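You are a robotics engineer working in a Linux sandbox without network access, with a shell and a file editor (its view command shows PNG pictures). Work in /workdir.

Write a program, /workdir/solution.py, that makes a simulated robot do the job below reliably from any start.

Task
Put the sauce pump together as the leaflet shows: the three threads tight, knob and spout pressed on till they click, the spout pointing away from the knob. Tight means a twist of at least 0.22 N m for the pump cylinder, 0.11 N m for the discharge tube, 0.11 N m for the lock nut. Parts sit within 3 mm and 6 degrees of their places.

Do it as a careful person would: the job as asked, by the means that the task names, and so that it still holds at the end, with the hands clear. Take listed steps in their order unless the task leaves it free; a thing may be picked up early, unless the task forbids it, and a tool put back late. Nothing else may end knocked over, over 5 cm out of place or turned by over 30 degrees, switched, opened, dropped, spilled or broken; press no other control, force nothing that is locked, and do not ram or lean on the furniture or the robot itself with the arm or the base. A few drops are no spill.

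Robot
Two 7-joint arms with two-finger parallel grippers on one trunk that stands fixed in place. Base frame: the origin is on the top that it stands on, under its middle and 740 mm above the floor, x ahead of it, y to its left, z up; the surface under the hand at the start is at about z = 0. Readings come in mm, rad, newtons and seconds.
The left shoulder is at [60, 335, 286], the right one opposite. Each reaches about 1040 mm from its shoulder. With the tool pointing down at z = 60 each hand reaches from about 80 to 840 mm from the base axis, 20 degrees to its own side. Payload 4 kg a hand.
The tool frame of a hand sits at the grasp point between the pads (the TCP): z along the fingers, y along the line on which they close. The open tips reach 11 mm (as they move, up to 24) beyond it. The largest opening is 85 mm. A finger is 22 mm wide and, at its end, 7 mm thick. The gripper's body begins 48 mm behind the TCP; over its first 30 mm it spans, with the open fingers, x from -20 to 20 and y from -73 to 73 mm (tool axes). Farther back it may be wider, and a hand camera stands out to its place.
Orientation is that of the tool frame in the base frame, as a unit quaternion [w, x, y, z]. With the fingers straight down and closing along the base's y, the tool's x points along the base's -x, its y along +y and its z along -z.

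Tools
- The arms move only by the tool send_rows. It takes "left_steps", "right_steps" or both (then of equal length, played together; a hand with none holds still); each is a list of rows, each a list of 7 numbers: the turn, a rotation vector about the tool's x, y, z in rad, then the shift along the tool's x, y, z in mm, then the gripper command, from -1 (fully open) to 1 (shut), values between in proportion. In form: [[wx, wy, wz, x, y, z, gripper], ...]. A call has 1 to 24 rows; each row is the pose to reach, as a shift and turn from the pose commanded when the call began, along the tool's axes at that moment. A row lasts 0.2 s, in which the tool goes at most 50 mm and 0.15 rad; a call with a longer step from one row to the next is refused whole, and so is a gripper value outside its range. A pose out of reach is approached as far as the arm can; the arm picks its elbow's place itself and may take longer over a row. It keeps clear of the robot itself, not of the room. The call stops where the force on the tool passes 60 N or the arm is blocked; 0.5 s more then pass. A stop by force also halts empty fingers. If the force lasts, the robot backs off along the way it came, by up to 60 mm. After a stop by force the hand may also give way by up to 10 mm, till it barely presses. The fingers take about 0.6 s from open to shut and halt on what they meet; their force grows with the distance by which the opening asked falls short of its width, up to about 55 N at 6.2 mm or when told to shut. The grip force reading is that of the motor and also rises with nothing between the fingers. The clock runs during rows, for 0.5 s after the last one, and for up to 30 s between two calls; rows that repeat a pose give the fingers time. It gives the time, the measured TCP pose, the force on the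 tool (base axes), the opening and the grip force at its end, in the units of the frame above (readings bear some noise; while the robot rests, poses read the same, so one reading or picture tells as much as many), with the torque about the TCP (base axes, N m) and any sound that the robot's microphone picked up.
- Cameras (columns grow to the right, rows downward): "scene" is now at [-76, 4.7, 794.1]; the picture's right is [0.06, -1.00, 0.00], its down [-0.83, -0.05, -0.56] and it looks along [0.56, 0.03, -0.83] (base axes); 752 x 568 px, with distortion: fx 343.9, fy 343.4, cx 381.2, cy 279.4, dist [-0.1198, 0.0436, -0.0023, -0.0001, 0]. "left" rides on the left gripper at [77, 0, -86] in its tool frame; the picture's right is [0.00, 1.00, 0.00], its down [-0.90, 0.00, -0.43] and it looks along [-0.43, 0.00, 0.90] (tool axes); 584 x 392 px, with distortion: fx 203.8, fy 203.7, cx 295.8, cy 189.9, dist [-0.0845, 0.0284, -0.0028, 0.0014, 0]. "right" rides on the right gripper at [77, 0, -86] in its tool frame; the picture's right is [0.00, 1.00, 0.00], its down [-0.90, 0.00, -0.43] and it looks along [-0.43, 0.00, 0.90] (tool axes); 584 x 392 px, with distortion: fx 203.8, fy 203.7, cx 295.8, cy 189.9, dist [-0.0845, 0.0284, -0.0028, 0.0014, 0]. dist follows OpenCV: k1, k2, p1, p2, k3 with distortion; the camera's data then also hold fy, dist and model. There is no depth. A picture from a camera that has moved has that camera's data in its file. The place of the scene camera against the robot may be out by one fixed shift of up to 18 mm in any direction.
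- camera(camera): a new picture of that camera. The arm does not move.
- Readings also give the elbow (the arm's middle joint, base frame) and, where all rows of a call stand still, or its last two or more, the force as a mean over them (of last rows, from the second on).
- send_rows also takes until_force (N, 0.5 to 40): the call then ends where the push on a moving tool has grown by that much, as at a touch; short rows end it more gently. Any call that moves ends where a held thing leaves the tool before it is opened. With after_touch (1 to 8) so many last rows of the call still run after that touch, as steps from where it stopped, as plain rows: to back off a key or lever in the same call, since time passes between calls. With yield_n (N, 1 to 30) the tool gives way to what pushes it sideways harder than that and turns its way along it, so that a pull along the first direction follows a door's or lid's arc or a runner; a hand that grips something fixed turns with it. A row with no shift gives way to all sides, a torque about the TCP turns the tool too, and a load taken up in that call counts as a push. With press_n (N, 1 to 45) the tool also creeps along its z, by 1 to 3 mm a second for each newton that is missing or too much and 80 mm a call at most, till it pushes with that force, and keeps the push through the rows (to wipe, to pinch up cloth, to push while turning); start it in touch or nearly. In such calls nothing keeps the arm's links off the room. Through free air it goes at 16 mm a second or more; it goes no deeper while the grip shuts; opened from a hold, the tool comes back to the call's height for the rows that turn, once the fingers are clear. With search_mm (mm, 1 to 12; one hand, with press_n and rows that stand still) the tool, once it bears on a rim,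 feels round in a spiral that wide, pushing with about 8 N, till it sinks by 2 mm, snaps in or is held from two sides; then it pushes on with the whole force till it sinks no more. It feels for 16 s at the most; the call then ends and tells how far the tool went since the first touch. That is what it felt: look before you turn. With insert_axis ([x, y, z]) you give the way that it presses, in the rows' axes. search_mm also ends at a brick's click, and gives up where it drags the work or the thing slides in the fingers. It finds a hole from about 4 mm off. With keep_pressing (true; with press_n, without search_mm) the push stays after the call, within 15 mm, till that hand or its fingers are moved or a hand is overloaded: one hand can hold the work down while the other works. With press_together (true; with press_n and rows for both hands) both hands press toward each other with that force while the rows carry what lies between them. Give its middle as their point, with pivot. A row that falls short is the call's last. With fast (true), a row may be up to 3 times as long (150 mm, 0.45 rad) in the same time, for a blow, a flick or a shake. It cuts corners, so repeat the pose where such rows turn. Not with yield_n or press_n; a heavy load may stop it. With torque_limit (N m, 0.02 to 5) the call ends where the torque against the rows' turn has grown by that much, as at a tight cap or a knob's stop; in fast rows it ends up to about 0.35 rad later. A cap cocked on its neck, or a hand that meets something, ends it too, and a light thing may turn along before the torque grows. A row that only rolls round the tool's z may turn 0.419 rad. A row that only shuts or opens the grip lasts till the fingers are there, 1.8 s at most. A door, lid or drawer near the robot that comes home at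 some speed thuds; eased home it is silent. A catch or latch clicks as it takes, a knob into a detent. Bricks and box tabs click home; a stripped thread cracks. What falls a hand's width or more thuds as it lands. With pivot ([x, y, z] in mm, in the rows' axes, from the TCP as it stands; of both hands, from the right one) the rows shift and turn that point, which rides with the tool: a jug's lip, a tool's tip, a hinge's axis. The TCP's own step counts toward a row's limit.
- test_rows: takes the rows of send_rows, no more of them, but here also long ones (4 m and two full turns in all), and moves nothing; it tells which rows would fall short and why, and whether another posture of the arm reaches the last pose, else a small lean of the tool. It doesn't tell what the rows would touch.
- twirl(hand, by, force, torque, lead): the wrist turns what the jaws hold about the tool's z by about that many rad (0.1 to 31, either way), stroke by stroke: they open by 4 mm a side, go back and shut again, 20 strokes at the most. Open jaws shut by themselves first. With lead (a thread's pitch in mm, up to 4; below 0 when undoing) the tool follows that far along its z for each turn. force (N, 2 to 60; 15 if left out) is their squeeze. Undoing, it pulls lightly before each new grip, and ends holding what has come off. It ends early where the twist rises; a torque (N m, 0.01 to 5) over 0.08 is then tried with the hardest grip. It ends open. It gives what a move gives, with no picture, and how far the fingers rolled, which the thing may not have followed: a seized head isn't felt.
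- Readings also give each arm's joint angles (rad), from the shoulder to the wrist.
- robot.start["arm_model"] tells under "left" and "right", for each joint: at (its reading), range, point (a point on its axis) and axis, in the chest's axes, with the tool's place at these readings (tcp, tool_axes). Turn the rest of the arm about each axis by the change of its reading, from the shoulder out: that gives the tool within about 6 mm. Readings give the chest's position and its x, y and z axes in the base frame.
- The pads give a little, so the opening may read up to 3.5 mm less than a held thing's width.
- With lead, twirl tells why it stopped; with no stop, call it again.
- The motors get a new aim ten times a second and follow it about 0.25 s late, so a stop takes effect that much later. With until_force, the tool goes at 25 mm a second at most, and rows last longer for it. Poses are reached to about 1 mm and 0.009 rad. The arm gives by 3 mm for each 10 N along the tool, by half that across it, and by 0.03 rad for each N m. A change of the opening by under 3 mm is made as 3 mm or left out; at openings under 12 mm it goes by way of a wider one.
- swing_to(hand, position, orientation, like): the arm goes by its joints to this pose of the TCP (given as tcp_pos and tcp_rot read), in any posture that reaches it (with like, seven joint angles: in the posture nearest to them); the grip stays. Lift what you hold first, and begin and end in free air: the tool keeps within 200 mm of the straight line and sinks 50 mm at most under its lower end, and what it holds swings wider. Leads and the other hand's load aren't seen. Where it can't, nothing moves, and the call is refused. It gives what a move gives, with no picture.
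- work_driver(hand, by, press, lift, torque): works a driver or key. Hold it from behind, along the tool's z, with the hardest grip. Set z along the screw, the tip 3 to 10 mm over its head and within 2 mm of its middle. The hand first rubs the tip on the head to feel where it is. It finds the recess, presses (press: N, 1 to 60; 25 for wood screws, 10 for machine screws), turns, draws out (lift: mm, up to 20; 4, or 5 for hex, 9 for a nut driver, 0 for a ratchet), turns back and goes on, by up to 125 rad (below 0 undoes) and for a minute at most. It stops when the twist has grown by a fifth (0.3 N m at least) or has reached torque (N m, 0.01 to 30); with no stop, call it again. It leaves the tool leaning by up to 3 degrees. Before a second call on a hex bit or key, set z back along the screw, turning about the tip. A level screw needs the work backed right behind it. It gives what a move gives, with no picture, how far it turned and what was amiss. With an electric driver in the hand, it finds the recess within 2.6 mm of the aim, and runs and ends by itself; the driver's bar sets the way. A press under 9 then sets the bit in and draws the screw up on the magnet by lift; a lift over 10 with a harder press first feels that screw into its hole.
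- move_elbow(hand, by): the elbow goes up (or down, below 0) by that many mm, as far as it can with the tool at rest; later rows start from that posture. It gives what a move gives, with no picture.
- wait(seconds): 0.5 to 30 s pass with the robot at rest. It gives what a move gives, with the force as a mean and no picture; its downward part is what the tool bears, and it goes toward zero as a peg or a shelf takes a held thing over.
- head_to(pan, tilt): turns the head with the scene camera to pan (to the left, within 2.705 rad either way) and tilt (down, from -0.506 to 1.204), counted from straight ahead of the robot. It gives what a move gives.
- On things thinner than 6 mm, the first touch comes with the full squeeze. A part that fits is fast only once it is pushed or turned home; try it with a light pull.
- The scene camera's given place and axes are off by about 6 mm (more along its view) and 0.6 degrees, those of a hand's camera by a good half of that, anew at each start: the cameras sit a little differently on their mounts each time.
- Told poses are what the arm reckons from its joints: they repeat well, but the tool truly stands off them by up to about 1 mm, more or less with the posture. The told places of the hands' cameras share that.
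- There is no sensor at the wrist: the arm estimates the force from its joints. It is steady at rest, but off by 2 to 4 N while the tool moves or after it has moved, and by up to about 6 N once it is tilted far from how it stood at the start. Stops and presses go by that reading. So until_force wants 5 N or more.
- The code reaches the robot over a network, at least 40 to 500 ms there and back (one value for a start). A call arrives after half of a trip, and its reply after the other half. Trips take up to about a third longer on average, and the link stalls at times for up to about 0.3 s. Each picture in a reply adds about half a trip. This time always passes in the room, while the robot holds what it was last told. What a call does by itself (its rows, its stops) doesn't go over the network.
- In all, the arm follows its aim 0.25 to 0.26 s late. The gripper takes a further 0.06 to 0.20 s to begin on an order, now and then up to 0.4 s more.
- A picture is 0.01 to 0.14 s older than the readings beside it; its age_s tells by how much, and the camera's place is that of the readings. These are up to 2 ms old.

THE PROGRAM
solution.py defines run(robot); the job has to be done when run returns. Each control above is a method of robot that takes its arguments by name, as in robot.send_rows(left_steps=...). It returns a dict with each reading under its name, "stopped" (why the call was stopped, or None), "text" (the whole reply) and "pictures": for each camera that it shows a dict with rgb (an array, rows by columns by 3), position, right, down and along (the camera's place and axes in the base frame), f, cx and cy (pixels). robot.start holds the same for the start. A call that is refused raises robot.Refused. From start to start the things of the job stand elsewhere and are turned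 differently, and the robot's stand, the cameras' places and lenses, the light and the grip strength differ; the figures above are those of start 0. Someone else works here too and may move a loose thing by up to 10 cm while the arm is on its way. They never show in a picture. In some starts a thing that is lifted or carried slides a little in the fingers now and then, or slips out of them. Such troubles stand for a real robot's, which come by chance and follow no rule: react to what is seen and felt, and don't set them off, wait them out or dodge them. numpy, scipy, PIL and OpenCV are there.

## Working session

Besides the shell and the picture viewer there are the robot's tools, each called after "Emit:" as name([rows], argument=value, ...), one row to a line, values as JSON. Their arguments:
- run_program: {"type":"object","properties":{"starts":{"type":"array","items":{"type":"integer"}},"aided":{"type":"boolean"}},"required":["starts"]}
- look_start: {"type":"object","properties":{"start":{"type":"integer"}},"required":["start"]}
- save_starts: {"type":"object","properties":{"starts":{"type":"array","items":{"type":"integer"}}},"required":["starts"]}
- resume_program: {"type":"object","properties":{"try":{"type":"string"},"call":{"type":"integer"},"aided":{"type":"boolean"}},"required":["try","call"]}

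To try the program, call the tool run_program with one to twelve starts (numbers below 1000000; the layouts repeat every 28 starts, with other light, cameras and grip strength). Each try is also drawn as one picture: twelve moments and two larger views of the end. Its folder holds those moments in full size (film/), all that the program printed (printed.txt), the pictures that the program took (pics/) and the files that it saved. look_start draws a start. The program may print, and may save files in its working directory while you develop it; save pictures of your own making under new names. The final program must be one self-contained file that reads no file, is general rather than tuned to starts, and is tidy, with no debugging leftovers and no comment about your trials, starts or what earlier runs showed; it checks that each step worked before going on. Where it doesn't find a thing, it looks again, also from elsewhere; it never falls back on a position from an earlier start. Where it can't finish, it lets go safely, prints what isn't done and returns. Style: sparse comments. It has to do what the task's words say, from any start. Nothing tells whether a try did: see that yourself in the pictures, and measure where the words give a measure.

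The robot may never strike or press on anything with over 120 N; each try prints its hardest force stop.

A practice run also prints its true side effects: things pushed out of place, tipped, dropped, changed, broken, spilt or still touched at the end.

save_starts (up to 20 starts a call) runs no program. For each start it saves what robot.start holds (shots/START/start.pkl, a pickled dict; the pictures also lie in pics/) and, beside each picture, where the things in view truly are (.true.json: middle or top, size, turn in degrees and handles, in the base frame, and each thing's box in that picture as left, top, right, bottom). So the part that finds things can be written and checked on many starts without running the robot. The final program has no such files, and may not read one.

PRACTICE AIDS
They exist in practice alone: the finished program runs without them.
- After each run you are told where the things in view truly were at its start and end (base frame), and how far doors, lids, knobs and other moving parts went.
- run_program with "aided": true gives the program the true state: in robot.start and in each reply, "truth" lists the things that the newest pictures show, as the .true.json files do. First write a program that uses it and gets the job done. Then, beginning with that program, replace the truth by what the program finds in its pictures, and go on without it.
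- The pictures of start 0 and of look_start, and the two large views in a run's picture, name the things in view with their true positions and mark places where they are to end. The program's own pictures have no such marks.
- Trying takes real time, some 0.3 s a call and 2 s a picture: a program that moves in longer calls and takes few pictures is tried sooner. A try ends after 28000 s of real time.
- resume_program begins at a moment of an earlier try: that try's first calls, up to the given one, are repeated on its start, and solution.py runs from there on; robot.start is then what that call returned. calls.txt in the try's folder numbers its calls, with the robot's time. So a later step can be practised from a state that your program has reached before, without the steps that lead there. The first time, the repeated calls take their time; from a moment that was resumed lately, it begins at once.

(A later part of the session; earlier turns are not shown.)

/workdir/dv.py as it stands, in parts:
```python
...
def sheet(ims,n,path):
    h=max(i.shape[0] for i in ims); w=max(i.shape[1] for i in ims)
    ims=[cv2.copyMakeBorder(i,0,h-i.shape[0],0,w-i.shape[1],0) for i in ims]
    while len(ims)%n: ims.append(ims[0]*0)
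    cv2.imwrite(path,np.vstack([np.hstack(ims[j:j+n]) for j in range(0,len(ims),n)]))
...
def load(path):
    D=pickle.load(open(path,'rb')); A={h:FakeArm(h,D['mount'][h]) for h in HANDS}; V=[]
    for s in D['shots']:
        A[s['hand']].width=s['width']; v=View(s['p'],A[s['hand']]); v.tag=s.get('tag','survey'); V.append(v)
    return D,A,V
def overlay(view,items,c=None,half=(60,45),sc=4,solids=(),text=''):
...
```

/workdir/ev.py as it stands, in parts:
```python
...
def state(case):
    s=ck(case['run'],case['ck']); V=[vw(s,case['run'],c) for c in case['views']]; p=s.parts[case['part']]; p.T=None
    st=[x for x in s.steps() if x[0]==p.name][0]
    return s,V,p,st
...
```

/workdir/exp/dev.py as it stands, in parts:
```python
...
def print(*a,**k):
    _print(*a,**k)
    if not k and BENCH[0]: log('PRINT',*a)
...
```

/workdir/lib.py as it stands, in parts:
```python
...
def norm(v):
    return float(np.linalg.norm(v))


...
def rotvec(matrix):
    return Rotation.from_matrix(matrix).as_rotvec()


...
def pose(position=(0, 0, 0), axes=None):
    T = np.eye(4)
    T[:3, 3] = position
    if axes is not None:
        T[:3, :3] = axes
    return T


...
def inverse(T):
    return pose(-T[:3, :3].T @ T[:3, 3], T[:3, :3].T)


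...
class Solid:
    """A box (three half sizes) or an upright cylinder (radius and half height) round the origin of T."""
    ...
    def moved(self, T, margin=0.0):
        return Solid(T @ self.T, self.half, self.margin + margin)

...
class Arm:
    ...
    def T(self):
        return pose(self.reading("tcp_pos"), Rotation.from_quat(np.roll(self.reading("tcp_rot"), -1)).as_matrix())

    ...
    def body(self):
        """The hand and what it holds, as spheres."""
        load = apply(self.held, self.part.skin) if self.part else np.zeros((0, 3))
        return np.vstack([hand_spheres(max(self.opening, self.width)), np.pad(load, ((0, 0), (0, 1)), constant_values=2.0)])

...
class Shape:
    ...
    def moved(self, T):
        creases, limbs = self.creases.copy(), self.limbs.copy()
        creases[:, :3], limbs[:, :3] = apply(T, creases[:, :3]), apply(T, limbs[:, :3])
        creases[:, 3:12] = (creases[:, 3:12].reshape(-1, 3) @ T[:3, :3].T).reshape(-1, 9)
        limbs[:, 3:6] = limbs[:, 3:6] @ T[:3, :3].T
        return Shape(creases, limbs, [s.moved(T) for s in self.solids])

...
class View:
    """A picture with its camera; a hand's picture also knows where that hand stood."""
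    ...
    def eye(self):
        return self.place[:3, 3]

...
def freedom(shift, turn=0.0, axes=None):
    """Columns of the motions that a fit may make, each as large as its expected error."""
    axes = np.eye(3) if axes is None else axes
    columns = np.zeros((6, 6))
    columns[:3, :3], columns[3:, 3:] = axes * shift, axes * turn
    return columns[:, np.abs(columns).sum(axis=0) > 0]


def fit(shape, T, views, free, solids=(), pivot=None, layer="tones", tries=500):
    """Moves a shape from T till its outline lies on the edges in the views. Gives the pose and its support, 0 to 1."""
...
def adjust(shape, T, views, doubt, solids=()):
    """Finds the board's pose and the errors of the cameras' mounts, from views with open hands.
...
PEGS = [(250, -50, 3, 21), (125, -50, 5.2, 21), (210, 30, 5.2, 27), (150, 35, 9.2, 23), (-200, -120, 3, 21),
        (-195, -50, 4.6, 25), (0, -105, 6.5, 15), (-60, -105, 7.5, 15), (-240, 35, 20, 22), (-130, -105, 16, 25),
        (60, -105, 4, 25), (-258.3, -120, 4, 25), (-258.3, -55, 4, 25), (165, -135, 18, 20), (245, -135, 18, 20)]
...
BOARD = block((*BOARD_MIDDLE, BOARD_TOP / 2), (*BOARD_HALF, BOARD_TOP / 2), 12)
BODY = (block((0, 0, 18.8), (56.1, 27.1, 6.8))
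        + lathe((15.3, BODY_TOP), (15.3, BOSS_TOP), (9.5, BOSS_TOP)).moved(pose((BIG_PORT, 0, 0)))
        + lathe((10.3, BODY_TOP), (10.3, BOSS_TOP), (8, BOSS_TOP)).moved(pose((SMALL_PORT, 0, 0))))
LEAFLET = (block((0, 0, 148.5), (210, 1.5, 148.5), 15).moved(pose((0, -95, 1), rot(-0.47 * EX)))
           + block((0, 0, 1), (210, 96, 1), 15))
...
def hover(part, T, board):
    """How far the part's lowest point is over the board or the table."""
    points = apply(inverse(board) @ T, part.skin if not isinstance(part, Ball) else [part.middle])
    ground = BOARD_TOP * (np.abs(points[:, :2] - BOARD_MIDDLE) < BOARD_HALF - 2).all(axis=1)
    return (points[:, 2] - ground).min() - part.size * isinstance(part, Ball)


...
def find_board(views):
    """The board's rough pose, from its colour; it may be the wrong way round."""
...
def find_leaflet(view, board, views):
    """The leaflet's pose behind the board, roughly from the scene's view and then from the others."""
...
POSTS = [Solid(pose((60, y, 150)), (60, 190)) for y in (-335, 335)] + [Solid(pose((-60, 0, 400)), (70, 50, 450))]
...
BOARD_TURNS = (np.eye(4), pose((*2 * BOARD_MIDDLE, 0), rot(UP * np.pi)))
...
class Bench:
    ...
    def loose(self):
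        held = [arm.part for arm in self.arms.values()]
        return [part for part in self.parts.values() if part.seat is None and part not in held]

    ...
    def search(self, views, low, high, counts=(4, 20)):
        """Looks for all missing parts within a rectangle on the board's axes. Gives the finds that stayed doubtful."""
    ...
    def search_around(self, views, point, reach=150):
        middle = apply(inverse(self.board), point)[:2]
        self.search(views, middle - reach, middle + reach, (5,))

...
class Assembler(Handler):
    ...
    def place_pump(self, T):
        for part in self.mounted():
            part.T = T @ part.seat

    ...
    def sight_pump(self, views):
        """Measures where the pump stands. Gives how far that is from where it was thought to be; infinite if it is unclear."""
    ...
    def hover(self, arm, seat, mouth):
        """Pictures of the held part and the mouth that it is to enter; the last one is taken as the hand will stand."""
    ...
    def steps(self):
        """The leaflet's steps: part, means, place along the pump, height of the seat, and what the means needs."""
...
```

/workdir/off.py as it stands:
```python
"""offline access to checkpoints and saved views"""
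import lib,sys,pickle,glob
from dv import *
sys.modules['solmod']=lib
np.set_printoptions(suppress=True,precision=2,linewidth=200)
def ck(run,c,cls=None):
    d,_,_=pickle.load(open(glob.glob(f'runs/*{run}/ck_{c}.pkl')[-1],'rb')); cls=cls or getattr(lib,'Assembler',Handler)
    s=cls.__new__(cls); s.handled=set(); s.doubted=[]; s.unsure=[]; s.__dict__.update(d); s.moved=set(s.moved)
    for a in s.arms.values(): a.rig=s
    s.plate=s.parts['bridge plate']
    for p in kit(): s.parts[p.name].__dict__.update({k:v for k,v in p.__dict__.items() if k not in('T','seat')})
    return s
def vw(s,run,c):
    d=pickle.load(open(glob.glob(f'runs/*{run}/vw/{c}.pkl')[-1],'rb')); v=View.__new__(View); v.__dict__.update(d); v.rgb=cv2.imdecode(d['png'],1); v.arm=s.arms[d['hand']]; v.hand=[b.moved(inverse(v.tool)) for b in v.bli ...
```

Emit:
run_program(starts=[236,237,238,239,240,241,242,243,244,245,246,247])

```text
start 236: the program ran to its end; ended at 2077 s after 1079 calls; force stops 0; side effects: none; picture: runs/071_start236/film.png
truly, at the start (base frame, mm): large valve ball middle [484.0, -6.0, 20.0], turned -151.0 degrees; small valve ball middle [530.0, -49.0, 19.0], turned -97.0 degrees; cylinder seal middle [651.0, -99.0, 23.0], turned 135.0 degrees; plunger middle [738.0, -119.0, 96.0], turned 171.0 degrees; bridge plate middle [435.0, 159.0, 24.0], turned 135.0 degrees; guide bush middle [559.0, -245.0, 20.0], turned -34.0 degrees; gauging collar middle [752.0, -179.0, 22.0], turned 135.0 degrees; gauging collar middle [706.0, -225.0, 22.0], turned 135.0 degrees; return spring middle [581.0, 49.0, 37.0], turned -128.0 degrees; spring washer middle [516.0, 35.0, 24.0], turned 135.0 degrees; pump cylinder middle [536.0, -177.0, 33.0], turned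 -149.0 degrees; discharge tube middle [234.0, 41.0, 23.0], turned -177.0 degrees; lock nut middle [547.0, 87.0, 18.0], turned -74.0 degrees; pump knob middle [330.0, -54.0, 28.0], turned 177.0 degrees; pump spout middle [440.0, -152.0, 21.0], turned 9.0 degrees; sauce pump leaflet middle [244.0, -205.0, 133.0], turned 135.0 degrees
truly, at the end (base frame, mm): cylinder seal middle [502.0, -97.0, 28.0], turned 144.0 degrees; plunger middle [504.0, -97.0, 134.0], turned -127.0 degrees; bridge plate middle [488.0, -79.0, 119.0], turned 131.0 degrees; guide bush middle [503.0, -97.0, 124.0], turned -21.0 degrees; gauging collar middle [503.0, -97.0, 146.0], turned 106.0 degrees; gauging collar middle [503.0, -97.0, 136.0], turned 146.0 degrees; return spring middle [504.0, -97.0, 176.0], turned -156.0 degrees; spring washer middle [503.0, -97.0, 203.0], turned 129.0 degrees; pump cylinder middle [503.0, -97.0, 73.0], turned -178.0 degrees; discharge tube middle [463.0, -49.0, 94.0], turned 119.0 degrees; lock nut middle [463.0, -49.0, 127.0], turned -68.0 degrees; pump knob middle [504.0, -97.0, 224.0], turned -144.0 degrees; pump spout middle [446.0, -27.0, 171.0], turned 129.0 degrees
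The pump is put together.

start 237: the program ran to its end; ended at 2314 s after 1129 calls; force stops 0; side effects: none; picture: runs/071_start237/film.png
truly, at the start (base frame, mm): large valve ball middle [612.0, 122.0, 20.0], turned -28.0 degrees; small valve ball middle [527.0, 164.0, 19.0], turned 15.0 degrees; cylinder seal middle [651.0, -28.0, 23.0], turned 135.0 degrees; plunger middle [548.0, -354.0, 11.0], turned -48.0 degrees; bridge plate middle [435.0, 230.0, 24.0], turned 135.0 degrees; guide bush middle [494.0, -147.0, 20.0], turned 92.0 degrees; gauging collar middle [752.0, -108.0, 22.0], turned 135.0 degrees; gauging collar middle [706.0, -154.0, 22.0], turned 135.0 degrees; return spring middle [515.0, 46.0, 37.0], turned 45.0 degrees; spring washer middle [516.0, 106.0, 24.0], turned 135.0 degrees; pump cylinder middle [442.0, -71.0, 32.0], turned 144.0 degrees; discharge tube middle [236.0, 125.0, 23.0], turned -177.0 degrees; lock nut middle [383.0, -40.0, 18.0], turned -21.0 degrees; pump knob middle [382.0, 89.0, 28.0], turned 88.0 degrees; pump spout middle [346.0, 23.0, 19.0], turned 50.0 degrees; sauce pump leaflet middle [258.0, -163.0, 133.0], turned 139.0 degrees
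truly, at the end (base frame, mm): cylinder seal middle [501.0, -28.0, 28.0], turned 174.0 degrees; plunger middle [502.0, -28.0, 134.0], turned 167.0 degrees; bridge plate middle [487.0, -11.0, 119.0], turned 131.0 degrees; guide bush middle [502.0, -29.0, 124.0], turned 62.0 degrees; gauging collar middle [502.0, -29.0, 146.0], turned 91.0 degrees; gauging collar middle [502.0, -29.0, 136.0], turned 149.0 degrees; return spring middle [503.0, -30.0, 176.0], turned 17.0 degrees; spring washer middle [502.0, -28.0, 203.0], turned 129.0 degrees; pump cylinder middle [501.0, -28.0, 73.0], turned 20.0 degrees; discharge tube middle [461.0, 19.0, 94.0], turned -151.0 degrees; lock nut middle [461.0, 19.0, 127.0], turned 57.0 degrees; pump knob middle [502.0, -28.0, 224.0], turned 82.0 degrees; pump spout middle [443.0, 40.0, 171.0], turned 131.0 degrees
discharge tube: the discharge tube slipped from the fingers
The pump is put together.

start 238: the program ran to its end; ended at 2293 s after 1197 calls; force stops 0; side effects: none; picture: runs/071_start238/film.png
truly, at the start (base frame, mm): large valve ball middle [658.0, 30.0, 20.0], turned 15.0 degrees; cylinder seal middle [686.0, -63.0, 23.0], turned 135.0 degrees; plunger middle [599.0, -34.0, 96.0], turned -137.0 degrees; bridge plate middle [470.0, 195.0, 24.0], turned 135.0 degrees; guide bush middle [794.0, -88.0, 20.0], turned -81.0 degrees; gauging collar middle [787.0, -143.0, 22.0], turned 135.0 degrees; gauging collar middle [741.0, -189.0, 22.0], turned 135.0 degrees; return spring middle [855.0, -76.0, 8.0], turned 139.0 degrees; spring washer middle [552.0, 71.0, 24.0], turned 135.0 degrees; pump cylinder middle [612.0, 103.0, 32.0], turned -99.0 degrees; discharge tube middle [311.0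, 131.0, 25.0], turned 132.0 degrees; lock nut middle [539.0, -209.0, 14.0], turned -32.0 degrees; pump knob middle [392.0, 127.0, 28.0], turned -130.0 degrees; pump spout middle [458.0, -102.0, 20.0], turned 19.0 degrees; sauce pump leaflet middle [295.0, -194.0, 133.0], turned 132.0 degrees; pump body middle [520.0, -46.0, 25.0], turned 135.0 degrees
truly, at the end (base frame, mm): cylinder seal middle [535.0, -57.0, 28.0], turned -124.0 degrees; plunger middle [535.0, -57.0, 134.0], turned -163.0 degrees; bridge plate middle [520.0, -40.0, 119.0], turned 133.0 degrees; guide bush middle [535.0, -57.0, 124.0], turned -102.0 degrees; gauging collar middle [535.0, -57.0, 146.0], turned 110.0 degrees; gauging collar middle [535.0, -57.0, 136.0], turned 133.0 degrees; return spring middle [534.0, -56.0, 176.0], turned -68.0 degrees; spring washer middle [535.0, -57.0, 203.0], turned 136.0 degrees; pump cylinder middle [535.0, -57.0, 73.0], turned -69.0 degrees; discharge tube middle [494.0, -12.0, 94.0], turned -81.0 degrees; lock nut middle [494.0, -12.0, 127.0], turned -122.0 degrees; pump knob middle [535.0, -57.0, 224.0], turned -177.0 degrees; pump spout middle [475.0, 9.0, 171.0], turned 131.0 degrees
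spring: the right arm found no way to [ 831. -100.   74.]
The pump is put together.

start 239: the program ran to its end; ended at 2572 s after 1283 calls; force stops 0; side effects: none; picture: runs/071_start239/film.png
truly, at the start (base frame, mm): large valve ball middle [605.0, -152.0, 20.0], turned -60.0 degrees; small valve ball middle [644.0, -241.0, 19.0], turned -175.0 degrees; cylinder seal middle [651.0, -28.0, 23.0], turned 135.0 degrees; plunger middle [578.0, -224.0, 96.0], turned 58.0 degrees; bridge plate middle [435.0, 230.0, 24.0], turned 135.0 degrees; guide bush middle [578.0, 4.0, 20.0], turned 112.0 degrees; gauging collar middle [752.0, -108.0, 22.0], turned 135.0 degrees; gauging collar middle [706.0, -154.0, 22.0], turned 135.0 degrees; return spring middle [649.0, -148.0, 37.0], turned 23.0 degrees; spring washer middle [516.0, 106.0, 24.0], turned 135.0 degrees; pump cylinder middle [520.0, -175.0, 32.0], turned 136.0 degrees; discharge tube middle [526.0, 56.0, 25.0], turned 56.0 degrees; lock nut middle [571.0, -99.0, 18.0], turned -169.0 degrees; pump knob middle [568.0, 147.0, 28.0], turned 157.0 degrees; pump spout middle [288.0, 78.0, 18.0], turned 73.0 degrees; sauce pump leaflet middle [282.0, -175.0, 133.0], turned 130.0 degrees
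truly, at the end (base frame, mm): cylinder seal middle [501.0, -29.0, 28.0], turned 114.0 degrees; plunger middle [501.0, -29.0, 134.0], turned 101.0 degrees; bridge plate middle [485.0, -12.0, 119.0], turned 132.0 degrees; guide bush middle [501.0, -29.0, 124.0], turned -101.0 degrees; gauging collar middle [501.0, -29.0, 146.0], turned 107.0 degrees; gauging collar middle [501.0, -29.0, 136.0], turned -134.0 degrees; return spring middle [502.0, -29.0, 176.0], turned 132.0 degrees; spring washer middle [501.0, -29.0, 203.0], turned 89.0 degrees; pump cylinder middle [501.0, -29.0, 73.0], turned -118.0 degrees; discharge tube middle [459.0, 17.0, 94.0], turned -81.0 degrees; lock nut middle [459.0, 17.0, 127.0], turned -109.0 degrees; pump knob middle [501.0, -29.0, 224.0], turned 166.0 degrees; pump spout middle [440.0, 37.0, 171.0], turned 134.0 degrees
cylinder: the left arm found no way to [364. 157. 110.]
first collar: the first collar slipped from the fingers
spring: the spring slipped from the fingers
spring: the spring is not on the pump
spout: the spout slipped from the fingers
The pump is put together.

start 240: the program ran to its end; ended at 2404 s after 1310 calls; force stops 0; side effects: none; picture: runs/071_start240/film.png
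truly, at the start (base frame, mm): large valve ball middle [560.0, -169.0, 20.0], turned -177.0 degrees; cylinder seal middle [686.0, -63.0, 23.0], turned 135.0 degrees; plunger middle [646.0, 43.0, 96.0], turned 11.0 degrees; bridge plate middle [470.0, 195.0, 24.0], turned 135.0 degrees; guide bush middle [802.0, -207.0, 13.0], turned -138.0 degrees; gauging collar middle [787.0, -143.0, 22.0], turned 135.0 degrees; gauging collar middle [741.0, -189.0, 22.0], turned 135.0 degrees; return spring middle [414.0, -66.0, 37.0], turned 48.0 degrees; spring washer middle [552.0, 71.0, 24.0], turned 135.0 degrees; pump cylinder middle [506.0, -134.0, 33.0], turned 45.0 degrees; discharge tube middle [386.0, 112.0, 25.0], turned 71.0 degrees; lock nut middle [318.0, 1.0, 13.0], turned 128.0 degrees; pump knob middle [317.0, 155.0, 28.0], turned 111.0 degrees; pump spout middle [531.0, 108.0, 21.0], turned 62.0 degrees; sauce pump leaflet middle [361.0, -244.0, 133.0], turned 138.0 degrees; pump body middle [520.0, -46.0, 25.0], turned 135.0 degrees
truly, at the end (base frame, mm): cylinder seal middle [541.0, -61.0, 28.0], turned 57.0 degrees; plunger middle [542.0, -60.0, 134.0], turned 7.0 degrees; bridge plate middle [526.0, -42.0, 119.0], turned 135.0 degrees; guide bush middle [542.0, -60.0, 124.0], turned -117.0 degrees; gauging collar middle [542.0, -60.0, 146.0], turned -159.0 degrees; gauging collar middle [542.0, -60.0, 136.0], turned -171.0 degrees; return spring middle [542.0, -60.0, 176.0], turned 21.0 degrees; spring washer middle [542.0, -60.0, 203.0], turned 131.0 degrees; pump cylinder middle [541.0, -61.0, 73.0], turned 118.0 degrees; discharge tube middle [499.0, -15.0, 94.0], turned -55.0 degrees; lock nut middle [499.0, -15.0, 127.0], turned 64.0 degrees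; pump knob middle [542.0, -60.0, 224.0], turned 110.0 degrees; pump spout middle [480.0, 5.0, 171.0], turned 134.0 degrees; sauce pump leaflet middle [361.0, -244.0, 133.0], turned 138.0 degrees
lock nut: the lock nut slid over its thread
lock nut: the lock nut slipped from the fingers
lock nut: the lock nut slid over its thread
lock nut: the lock nut slipped from the fingers
The pump is put together.

start 241: the program ran to its end; ended at 1834 s after 801 calls; force stops 0; side effects: none; picture: runs/071_start241/film.png
truly, at the start (base frame, mm): large valve ball middle [429.0, 159.0, 20.0], turned -129.0 degrees; small valve ball middle [680.0, -154.0, 19.0], turned -179.0 degrees; cylinder seal middle [671.0, -28.0, 23.0], turned 135.0 degrees; plunger middle [606.0, 0.0, 96.0], turned -83.0 degrees; bridge plate middle [455.0, 230.0, 24.0], turned 135.0 degrees; guide bush middle [574.0, -72.0, 20.0], turned 58.0 degrees; gauging collar middle [772.0, -108.0, 22.0], turned 135.0 degrees; gauging collar middle [726.0, -154.0, 22.0], turned 135.0 degrees; return spring middle [562.0, -121.0, 37.0], turned 108.0 degrees; spring washer middle [536.0, 106.0, 24.0], turned 135.0 degrees; pump cylinder middle [600.0, -161.0, 33.0], turned 148.0 degrees; discharge tube middle [505.0, -147.0, 23.0], turned -115.0 degrees; lock nut middle [501.0, 129.0, 18.0], turned -153.0 degrees; pump knob middle [424.0, 50.0, 28.0], turned 51.0 degrees; pump spout middle [276.0, 73.0, 16.0], turned -4.0 degrees; sauce pump leaflet middle [367.0, -253.0, 133.0], turned 134.0 degrees
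truly, at the end (base frame, mm): cylinder seal middle [528.0, -25.0, 28.0], turned 146.0 degrees; plunger middle [527.0, -25.0, 134.0], turned -131.0 degrees; bridge plate middle [420.0, 83.0, 31.0], turned 169.0 degrees; guide bush middle [575.0, -72.0, 20.0], turned 58.0 degrees; gauging collar middle [772.0, -108.0, 22.0], turned 135.0 degrees; gauging collar middle [726.0, -154.0, 22.0], turned 135.0 degrees; return spring middle [562.0, -121.0, 37.0], turned 108.0 degrees; spring washer middle [537.0, 106.0, 24.0], turned 135.0 degrees; pump cylinder middle [528.0, -25.0, 73.0], turned 148.0 degrees; discharge tube middle [486.0, 20.0, 94.0], turned 144.0 degrees; lock nut middle [501.0, 129.0, 18.0], turned -153.0 degrees; pump knob middle [425.0, 50.0, 28.0], turned 51.0 degrees; pump spout middle [276.0, 73.0, 16.0], turned -5.0 degrees; sauce pump leaflet middle [367.0, -253.0, 133.0], turned 134.0 degrees
discharge tube: the discharge tube slipped from the fingers
discharge tube: the discharge tube slipped from the fingers
bridge plate: the bridge plate slipped from the fingers
bridge plate: no hand can take the bridge plate
bridge plate: no hand can take the bridge plate
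bridge plate: no hand can take the bridge plate
bridge plate: no hand can take the bridge plate
bridge plate: no hand can take the bridge plate
bridge plate: no hand can take the bridge plate
bridge plate: no hand can take the bridge plate
bridge plate: no hand can take the bridge plate
bridge plate: no hand can take the bridge plate
bridge plate: no hand can take the bridge plate
bridge plate: no hand can take the bridge plate
bridge plate: no hand can take the bridge plate
bridge plate: no hand can take the bridge plate
bridge plate: no hand can take the bridge plate
Stopped: the bridge plate could not be mounted. Not done: bridge plate, lock nut, guide bush, first collar, second collar, spring, washer, knob, spout.

start 242: the program ran to its end; ended at 1925 s after 1074 calls; force stops 0; side effects: none; picture: runs/071_start242/film.png
truly, at the start (base frame, mm): large valve ball middle [629.0, 86.0, 20.0], turned 116.0 degrees; small valve ball middle [523.0, -152.0, 19.0], turned -36.0 degrees; cylinder seal middle [580.0, 42.0, 23.0], turned 135.0 degrees; plunger middle [485.0, -123.0, 96.0], turned -106.0 degrees; bridge plate middle [364.0, 301.0, 24.0], turned 135.0 degrees; guide bush middle [556.0, -219.0, 13.0], turned 44.0 degrees; gauging collar middle [681.0, -37.0, 22.0], turned 135.0 degrees; gauging collar middle [635.0, -83.0, 22.0], turned 135.0 degrees; return spring middle [508.0, 213.0, 37.0], turned -109.0 degrees; spring washer middle [445.0, 177.0, 24.0], turned 135.0 degrees; pump cylinder middle [699.0, 22.0, 32.0], turned 123.0 degrees; discharge tube middle [500.0, -30.0, 25.0], turned 80.0 degrees; lock nut middle [358.0, 137.0, 18.0], turned 93.0 degrees; pump knob middle [372.0, -23.0, 28.0], turned 83.0 degrees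; pump spout middle [272.0, 236.0, 21.0], turned -18.0 degrees; pump body middle [414.0, 60.0, 25.0], turned 135.0 degrees
truly, at the end (base frame, mm): cylinder seal middle [432.0, 40.0, 28.0], turned 177.0 degrees; plunger middle [432.0, 40.0, 134.0], turned -132.0 degrees; bridge plate middle [416.0, 57.0, 119.0], turned 132.0 degrees; guide bush middle [432.0, 40.0, 124.0], turned 74.0 degrees; gauging collar middle [432.0, 40.0, 146.0], turned 122.0 degrees; gauging collar middle [432.0, 40.0, 136.0], turned 127.0 degrees; return spring middle [433.0, 39.0, 176.0], turned -158.0 degrees; spring washer middle [432.0, 40.0, 203.0], turned 107.0 degrees; pump cylinder middle [432.0, 40.0, 73.0], turned 44.0 degrees; discharge tube middle [391.0, 86.0, 94.0], turned 52.0 degrees; lock nut middle [391.0, 86.0, 127.0], turned 57.0 degrees; pump knob middle [432.0, 40.0, 224.0], turned 124.0 degrees; pump spout middle [372.0, 106.0, 171.0], turned 133.0 degrees
The pump is put together.

start 243: the program ran to its end; ended at 2277 s after 1095 calls; force stops 0; side effects: none; picture: runs/071_start243/film.png
truly, at the start (base frame, mm): large valve ball middle [507.0, -101.0, 20.0], turned -151.0 degrees; small valve ball middle [378.0, 42.0, 19.0], turned -21.0 degrees; cylinder seal middle [651.0, -28.0, 23.0], turned 135.0 degrees; plunger middle [709.0, 17.0, 96.0], turned -70.0 degrees; bridge plate middle [435.0, 230.0, 24.0], turned 135.0 degrees; guide bush middle [673.0, -253.0, 13.0], turned 63.0 degrees; gauging collar middle [752.0, -108.0, 22.0], turned 135.0 degrees; gauging collar middle [706.0, -154.0, 22.0], turned 135.0 degrees; return spring middle [676.0, -198.0, 37.0], turned -8.0 degrees; spring washer middle [516.0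, 106.0, 24.0], turned 135.0 degrees; pump cylinder middle [598.0, -102.0, 33.0], turned 104.0 degrees; discharge tube middle [639.0, 101.0, 23.0], turned 112.0 degrees; lock nut middle [399.0, 81.0, 18.0], turned -5.0 degrees; pump knob middle [368.0, 182.0, 28.0], turned 144.0 degrees; pump spout middle [308.0, 61.0, 20.0], turned 40.0 degrees; sauce pump leaflet middle [270.0, -194.0, 133.0], turned 128.0 degrees
truly, at the end (base frame, mm): cylinder seal middle [499.0, -26.0, 28.0], turned -96.0 degrees; plunger middle [500.0, -26.0, 134.0], turned -75.0 degrees; bridge plate middle [485.0, -8.0, 119.0], turned 133.0 degrees; guide bush middle [501.0, -26.0, 124.0], turned 156.0 degrees; gauging collar middle [500.0, -26.0, 146.0], turned 105.0 degrees; gauging collar middle [500.0, -26.0, 136.0], turned -179.0 degrees; return spring middle [501.0, -25.0, 176.0], turned -30.0 degrees; spring washer middle [500.0, -26.0, 203.0], turned 129.0 degrees; pump cylinder middle [500.0, -26.0, 73.0], turned 42.0 degrees; discharge tube middle [459.0, 20.0, 94.0], turned 53.0 degrees; lock nut middle [459.0, 20.0, 127.0], turned -56.0 degrees; pump knob middle [500.0, -26.0, 224.0], turned 97.0 degrees; pump spout middle [440.0, 42.0, 171.0], turned 131.0 degrees
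guide bush: the right arm found no way to [ 700. -265.   75.]
The pump is put together.

start 244: the program ran to its end; ended at 2773 s after 1305 calls; force stops 0; side effects: none; picture: runs/071_start244/film.png
truly, at the start (base frame, mm): large valve ball middle [626.0, 54.0, 20.0], turned -12.0 degrees; small valve ball middle [431.0, -49.0, 19.0], turned -132.0 degrees; cylinder seal middle [651.0, -28.0, 23.0], turned 135.0 degrees; plunger middle [609.0, -71.0, 96.0], turned -154.0 degrees; bridge plate middle [435.0, 230.0, 24.0], turned 135.0 degrees; guide bush middle [529.0, -202.0, 13.0], turned 62.0 degrees; gauging collar middle [752.0, -108.0, 22.0], turned 135.0 degrees; gauging collar middle [706.0, -154.0, 22.0], turned 135.0 degrees; return spring middle [351.0, 4.0, 37.0], turned 16.0 degrees; spring washer middle [516.0, 106.0, 24.0], turned 135.0 degrees; pump cylinder middle [773.0, -51.0, 33.0], turned -104.0 degrees; discharge tube middle [268.0, 90.0, 23.0], turned -104.0 degrees; lock nut middle [297.0, 22.0, 13.0], turned -42.0 degrees; pump knob middle [329.0, 237.0, 28.0], turned -159.0 degrees; pump spout middle [371.0, 131.0, 21.0], turned 135.0 degrees; sauce pump leaflet middle [361.0, -254.0, 133.0], turned 130.0 degrees
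truly, at the end (base frame, mm): cylinder seal middle [503.0, -26.0, 28.0], turned 172.0 degrees; plunger middle [503.0, -25.0, 134.0], turned -160.0 degrees; bridge plate middle [489.0, -7.0, 119.0], turned 127.0 degrees; guide bush middle [503.0, -25.0, 124.0], turned -35.0 degrees; gauging collar middle [503.0, -24.0, 146.0], turned 124.0 degrees; gauging collar middle [503.0, -25.0, 136.0], turned -172.0 degrees; return spring middle [504.0, -24.0, 176.0], turned -8.0 degrees; spring washer middle [503.0, -25.0, 203.0], turned 108.0 degrees; pump cylinder middle [503.0, -26.0, 73.0], turned 136.0 degrees; discharge tube middle [465.0, 23.0, 94.0], turned -176.0 degrees; lock nut middle [465.0, 23.0, 127.0], turned 145.0 degrees; pump knob middle [503.0, -25.0, 224.0], turned -150.0 degrees; pump spout middle [447.0, 44.0, 171.0], turned 130.0 degrees; sauce pump leaflet middle [361.0, -254.0, 133.0], turned 130.0 degrees
first collar: the first collar is not on the pump
spout: the spout does not sit in the fingers as it should
The pump is put together.

start 245: the program ran to its end; ended at 3114 s after 1613 calls; force stops 0; side effects: none; picture: runs/071_start245/film.png
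truly, at the start (base frame, mm): large valve ball middle [583.0, -248.0, 20.0], turned -168.0 degrees; small valve ball middle [620.0, -190.0, 19.0], turned 58.0 degrees; cylinder seal middle [580.0, -28.0, 23.0], turned 135.0 degrees; plunger middle [471.0, -188.0, 96.0], turned 61.0 degrees; bridge plate middle [364.0, 230.0, 24.0], turned 135.0 degrees; guide bush middle [730.0, -80.0, 20.0], turned -168.0 degrees; gauging collar middle [681.0, -108.0, 22.0], turned 135.0 degrees; gauging collar middle [635.0, -154.0, 22.0], turned 135.0 degrees; return spring middle [422.0, 168.0, 37.0], turned 18.0 degrees; spring washer middle [445.0, 106.0, 24.0], turned 135.0 degrees; pump cylinder middle [309.0, -16.0, 33.0], turned 17.0 degrees; discharge tube middle [476.0, 182.0, 23.0], turned 75.0 degrees; lock nut middle [184.0, 96.0, 18.0], turned -40.0 degrees; pump knob middle [233.0, 203.0, 28.0], turned 89.0 degrees; pump spout middle [537.0, 118.0, 18.0], turned -60.0 degrees; pump drying board middle [445.0, 21.0, 13.0], turned 135.0 degrees
truly, at the end (base frame, mm): cylinder seal middle [432.0, -23.0, 28.0], turned 147.0 degrees; plunger middle [432.0, -24.0, 134.0], turned 101.0 degrees; bridge plate middle [418.0, -5.0, 119.0], turned 131.0 degrees; guide bush middle [432.0, -24.0, 124.0], turned -121.0 degrees; gauging collar middle [432.0, -24.0, 146.0], turned 133.0 degrees; gauging collar middle [433.0, -24.0, 136.0], turned 169.0 degrees; return spring middle [433.0, -23.0, 176.0], turned 18.0 degrees; spring washer middle [432.0, -24.0, 203.0], turned 157.0 degrees; pump cylinder middle [431.0, -24.0, 73.0], turned -20.0 degrees; discharge tube middle [392.0, 24.0, 94.0], turned 6.0 degrees; lock nut middle [392.0, 24.0, 127.0], turned -51.0 degrees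; pump knob middle [432.0, -24.0, 224.0], turned 61.0 degrees; pump spout middle [374.0, 45.0, 171.0], turned 131.0 degrees
cylinder: the left arm found no way to [309.  33. 109.]
cylinder: the left arm found no way to [309.  32. 109.]
cylinder: the left arm found no way to [309.  33. 109.]
cylinder: the left arm found no way to [309.  33. 110.]
cylinder: the left arm found no way to [309.  33. 110.]
spout: the fingers met something at the spout
The pump is put together.

start 246: the program ran to its end; ended at 3278 s after 1278 calls; force stops 0; side effects: none; picture: runs/071_start246/film.png
truly, at the start (base frame, mm): large valve ball middle [540.0, 40.0, 20.0], turned 113.0 degrees; small valve ball middle [498.0, 118.0, 19.0], turned -158.0 degrees; cylinder seal middle [615.0, -63.0, 23.0], turned 135.0 degrees; plunger middle [488.0, -213.0, 96.0], turned 98.0 degrees; bridge plate middle [399.0, 195.0, 24.0], turned 135.0 degrees; guide bush middle [566.0, -107.0, 20.0], turned -134.0 degrees; gauging collar middle [716.0, -143.0, 22.0], turned 135.0 degrees; gauging collar middle [670.0, -189.0, 22.0], turned 135.0 degrees; return spring middle [796.0, -121.0, 25.0], turned 63.0 degrees; spring washer middle [481.0, 71.0, 24.0], turned 135.0 degrees; pump cylinder middle [622.0, -276.0, 32.0], turned 81.0 degrees; discharge tube middle [331.0, -16.0, 23.0], turned 144.0 degrees; lock nut middle [453.0, -153.0, 18.0], turned 24.0 degrees; pump knob middle [287.0, 33.0, 28.0], turned -23.0 degrees; pump spout middle [178.0, 95.0, 13.0], turned -55.0 degrees; sauce pump leaflet middle [239.0, -226.0, 133.0], turned 128.0 degrees
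truly, at the end (base frame, mm): cylinder seal middle [471.0, -61.0, 28.0], turned 118.0 degrees; plunger middle [470.0, -62.0, 134.0], turned 120.0 degrees; bridge plate middle [454.0, -45.0, 119.0], turned 134.0 degrees; guide bush middle [470.0, -61.0, 124.0], turned -136.0 degrees; gauging collar middle [470.0, -61.0, 146.0], turned 113.0 degrees; gauging collar middle [470.0, -61.0, 136.0], turned 180.0 degrees; return spring middle [470.0, -60.0, 176.0], turned 168.0 degrees; spring washer middle [470.0, -61.0, 203.0], turned 112.0 degrees; pump cylinder middle [470.0, -62.0, 73.0], turned -37.0 degrees; discharge tube middle [427.0, -17.0, 94.0], turned -61.0 degrees; lock nut middle [427.0, -17.0, 127.0], turned -8.0 degrees; pump knob middle [470.0, -62.0, 224.0], turned -24.0 degrees; pump spout middle [483.0, 71.0, 21.0], turned 66.0 degrees
first collar: the first collar slipped from the fingers
spout: the left arm found no way to [313.  80.  72.]
spout: the spout slipped from the fingers
spout: no hand can take the spout
spout: no hand can take the spout
spout: no hand can take the spout
spout: no hand can take the spout
spout: no hand can take the spout
spout: no hand can take the spout
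spout: no hand can take the spout
spout: no hand can take the spout
spout: no hand can take the spout
spout: no hand can take the spout
spout: no hand can take the spout
spout: no hand can take the spout
spout: no hand can take the spout
Stopped: the spout could not be mounted. Not done: spout.

start 247: the program ran to its end; ended at 2505 s after 1194 calls; force stops 0; side effects: none; picture: runs/071_start247/film.png
truly, at the start (base frame, mm): large valve ball middle [649.0, -254.0, 20.0], turned 179.0 degrees; small valve ball middle [531.0, 188.0, 19.0], turned -29.0 degrees; cylinder seal middle [651.0, -28.0, 23.0], turned 135.0 degrees; plunger middle [747.0, -12.0, 96.0], turned -84.0 degrees; bridge plate middle [435.0, 230.0, 24.0], turned 135.0 degrees; guide bush middle [680.0, 30.0, 20.0], turned -126.0 degrees; gauging collar middle [752.0, -108.0, 22.0], turned 135.0 degrees; gauging collar middle [706.0, -154.0, 22.0], turned 135.0 degrees; return spring middle [564.0, -61.0, 37.0], turned 3.0 degrees; spring washer middle [516.0, 106.0, 24.0], turned 135.0 degrees; pump cylinder middle [648.0, 109.0, 29.0], turned -3.0 degrees; discharge tube middle [561.0, -1.0, 25.0], turned -146.0 degrees; lock nut middle [371.0, -3.0, 18.0], turned -4.0 degrees; pump knob middle [343.0, 202.0, 28.0], turned 135.0 degrees; pump spout middle [319.0, 149.0, 21.0], turned -122.0 degrees; pump body middle [484.0, -10.0, 25.0], turned 135.0 degrees
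truly, at the end (base frame, mm): cylinder seal middle [498.0, -23.0, 28.0], turned 111.0 degrees; plunger middle [498.0, -25.0, 134.0], turned -137.0 degrees; bridge plate middle [483.0, -6.0, 119.0], turned 125.0 degrees; guide bush middle [497.0, -24.0, 124.0], turned -163.0 degrees; gauging collar middle [498.0, -24.0, 146.0], turned 175.0 degrees; gauging collar middle [498.0, -25.0, 136.0], turned 172.0 degrees; return spring middle [498.0, -25.0, 176.0], turned -17.0 degrees; spring washer middle [497.0, -24.0, 203.0], turned 106.0 degrees; pump cylinder middle [497.0, -24.0, 73.0], turned -122.0 degrees; discharge tube middle [460.0, 26.0, 94.0], turned 107.0 degrees; lock nut middle [460.0, 26.0, 127.0], turned -43.0 degrees; pump knob middle [498.0, -25.0, 224.0], turned -24.0 degrees; pump spout middle [443.0, 48.0, 171.0], turned 128.0 degrees
spout: the spout does not sit in the fingers as it should
The pump is put together.
```

```bash
cd /workdir && export OMP_NUM_THREADS=1 && python3 - <<'E'
import json,glob,cv2
from dv import sheet
L=[]
for st in (241,246):
    F=sorted(glob.glob(f'runs/071_start{st}/pics/*.png'),key=lambda f:int(f.split('/')[-1].split('_')[0]))
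    print([f.split('/')[-1][:-4] for f in F[-12:]])
    for f in F[-6:]:
        im=cv2.imread(f)[60:300,180:420]; im=cv2.resize(im,(400,400),interpolation=cv2.INTER_CUBIC); cv2.putText(im,f.split('/')[-1][:-4],(5,20),0,.6,(0,255,0),2); L.append(im)
sheet(L,3,'v/b.png')
E
```

```text
['823_right', '825_right', '827_right', '833_left', '835_left', '837_left', '845_right', '847_right', '849_right', '855_left', '857_left', '859_left']
['1315_right', '1317_right', '1319_right', '1325_left', '1327_left', '1329_left', '1335_right', '1337_right', '1339_right', '1345_left', '1347_left', '1349_left']
```

View /workdir/v/b.png

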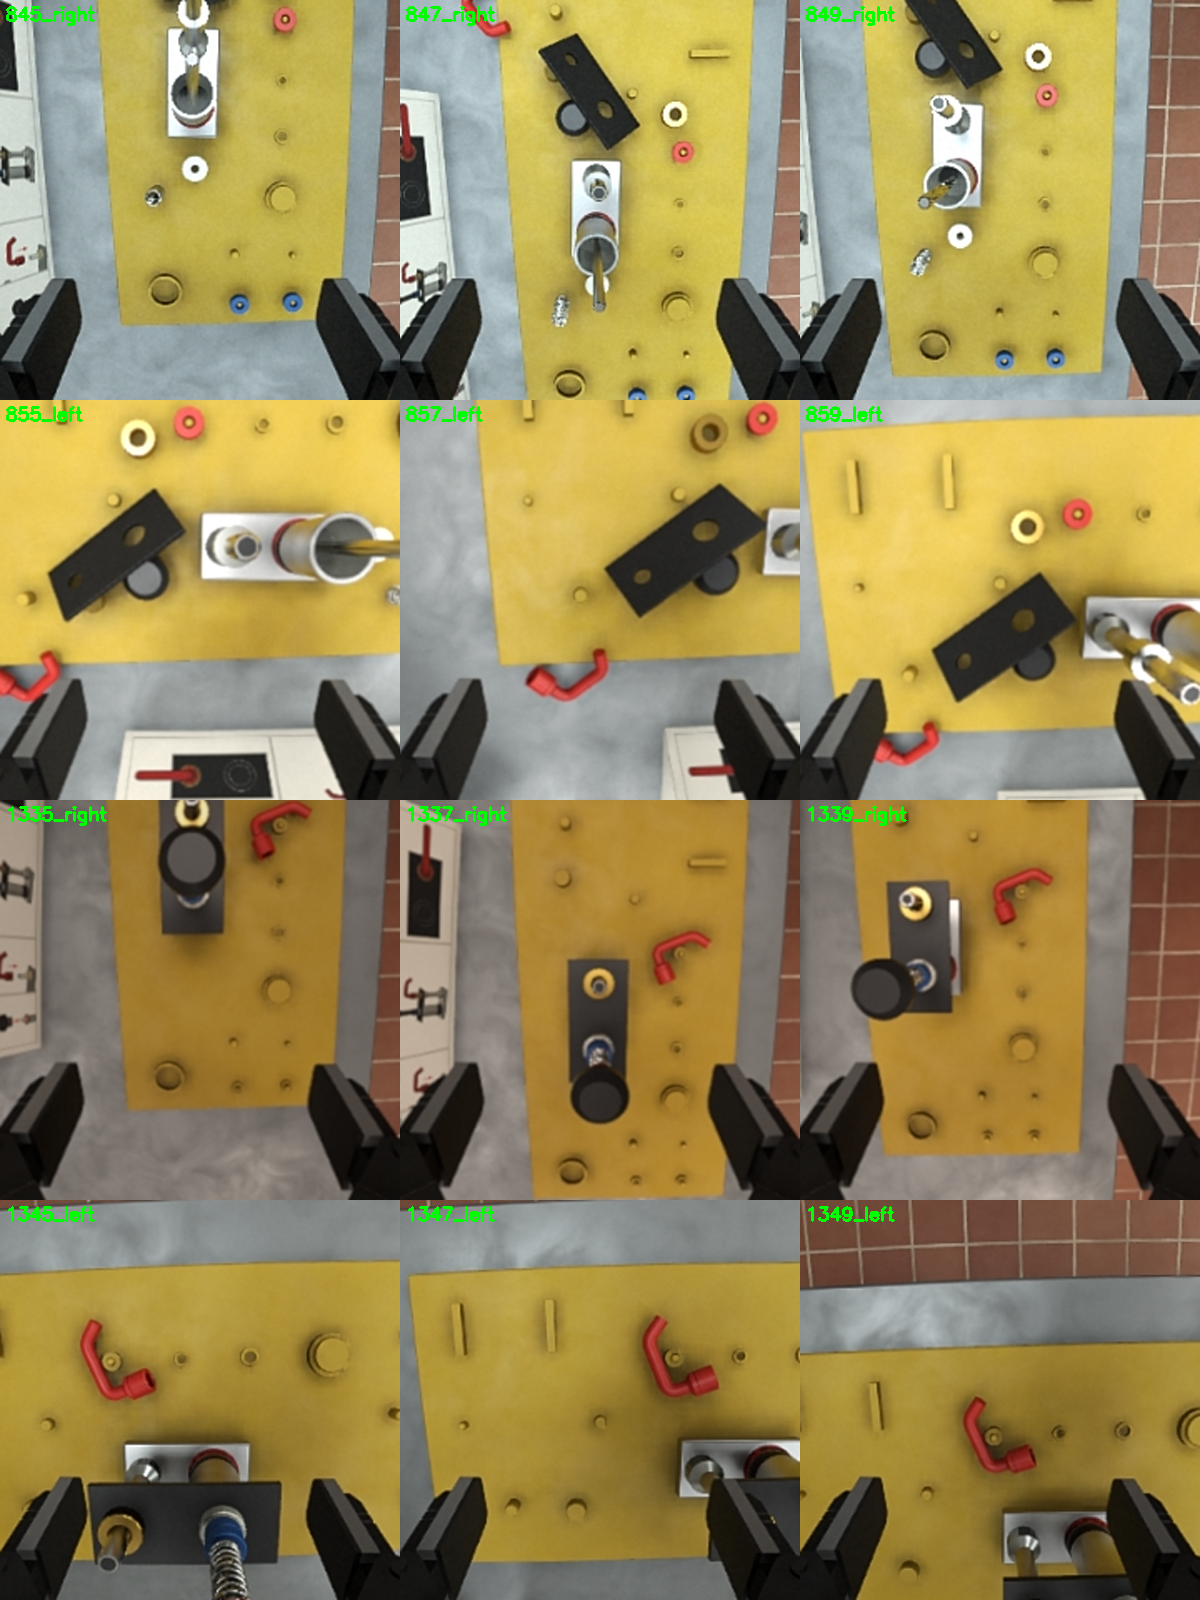

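```bash
cd /workdir && export OMP_NUM_THREADS=1 OPENBLAS_NUM_THREADS=1 && cat > recon.py <<'E'
from off import *
import json,time
run,nm,count=sys.argv[1],sys.argv[2],int(sys.argv[3])
s=ck('069_start232',53); P=s.parts
F=sorted(glob.glob(f'runs/{run}/pics/*.png'),key=lambda f:int(f.split('/')[-1].split('_')[0]))
def pic(f):
    d=json.load(open(f[:-4]+'.json')); d['rgb']=cv2.imread(f)[...,::-1]; return d,f.split('_')[-1][:-4]
def view(f,w=85):
    d,h=pic(f); s.state[h+'_grip_width']=w; return View(d,s.arms[h])
for a in s.arms.values(): a.correction=np.eye(4)
H=[f for f in F[3:] if 'scene' not in f]; V=[view(f) for f in H[:10]]
homed=[p for p in P.values() if p.home is not None]; scenery=sum((p.shape.moved(p.home) for p in homed),BOARD+BODY)
B,sup=max((fit(scenery,find_board(V)@t,V,freedom((12,12,0),(0,0,.02))) for t in BOARD_TURNS),key=lambda f:f[1])
B,sup=adjust(scenery,B,V,8.); V+=[view(f) for f in H[10:14]]; B,sup=adjust(scenery,B,V,3.); print(B[:3,3],sup)
s.board=s.body.T=B; ov=View(pic([f for f in F[3:] if 'scene' in f][0])[0]); ov.error=min((B@inverse(find_board([ov])@t) for t in BOARD_TURNS),key=lambda T:norm(rotvec(T[:3,:3])))
leaf,sup=find_leaflet(ov,B,V); stand=LEAFLET.solids+[Solid(pose((0,40,80)),(170,55,80))]
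s.fixtures=POSTS+[Solid(B@pose((u,v,top/2)),(r,top/2)) for u,v,r,top in PEGS]+[x.moved(leaf,.5) for x in stand]
for p in P.values():
    if p is not s.body: p.T=None
s.search(V,(-540,-290),(480,250)); print([p.name for p in s.loose() if p.T is None])
for n,step,u,z,*_ in s.steps()[:count]: P[n].seat=pose((u,0,z))
s.place_pump(B); part=P[nm]; part.T=None; s.handled.add(nm); s.sight_pump([view(f) for f in H[-6:-3]])
W=[view(f) for f in H[-3:]]; s.search_around(W,B[:3,3],200); print(inverse(B)@part.T,np.degrees(np.arccos(part.T[2,2])),hover(part,part.T,B))
s.V=None
for a in s.arms.values(): a.rig=None
pickle.dump(({k:v for k,v in s.__dict__.items() if k!='robot'},0,0),open(f'runs/{run}/ck_0.pkl','wb'))
sheet([overlay(v,[(part.shape,part.T)],part.centre,(60,50),3) for v in W],3,f'v/{run[-3:]}.png')
E
(python3 recon.py 071_start241 "bridge plate" 6 > o1.txt 2>&1 & python3 recon.py 071_start246 spout 14 > o2.txt 2>&1; wait); cat o1.txt o2.txt; python3 -c "
import cv2,numpy as np; cv2.imwrite('v/a.png',np.vstack([cv2.imread(f'v/{k}.png') for k in (241,246)]))"
```

```text
[504.82  -9.83   0.38] 0.6220140269111861
[]
[[  0.83  -0.44   0.35 125.8 ]
 [  0.56   0.65  -0.52  -3.79]
 [ -0.     0.63   0.78  29.3 ]
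 [  0.     0.     0.     1.  ]] 38.83209313918944 -0.4478228630399599
[449.18 -45.5    0.15] 0.6481257941012243
[]
[[  0.35  -0.18   0.92  25.85]
 [ -0.94  -0.05   0.34 -88.49]
 [ -0.02  -0.98  -0.19  27.08]
 [  0.     0.     0.     1.  ]] 100.88443514638354 0.28511597341518247
```

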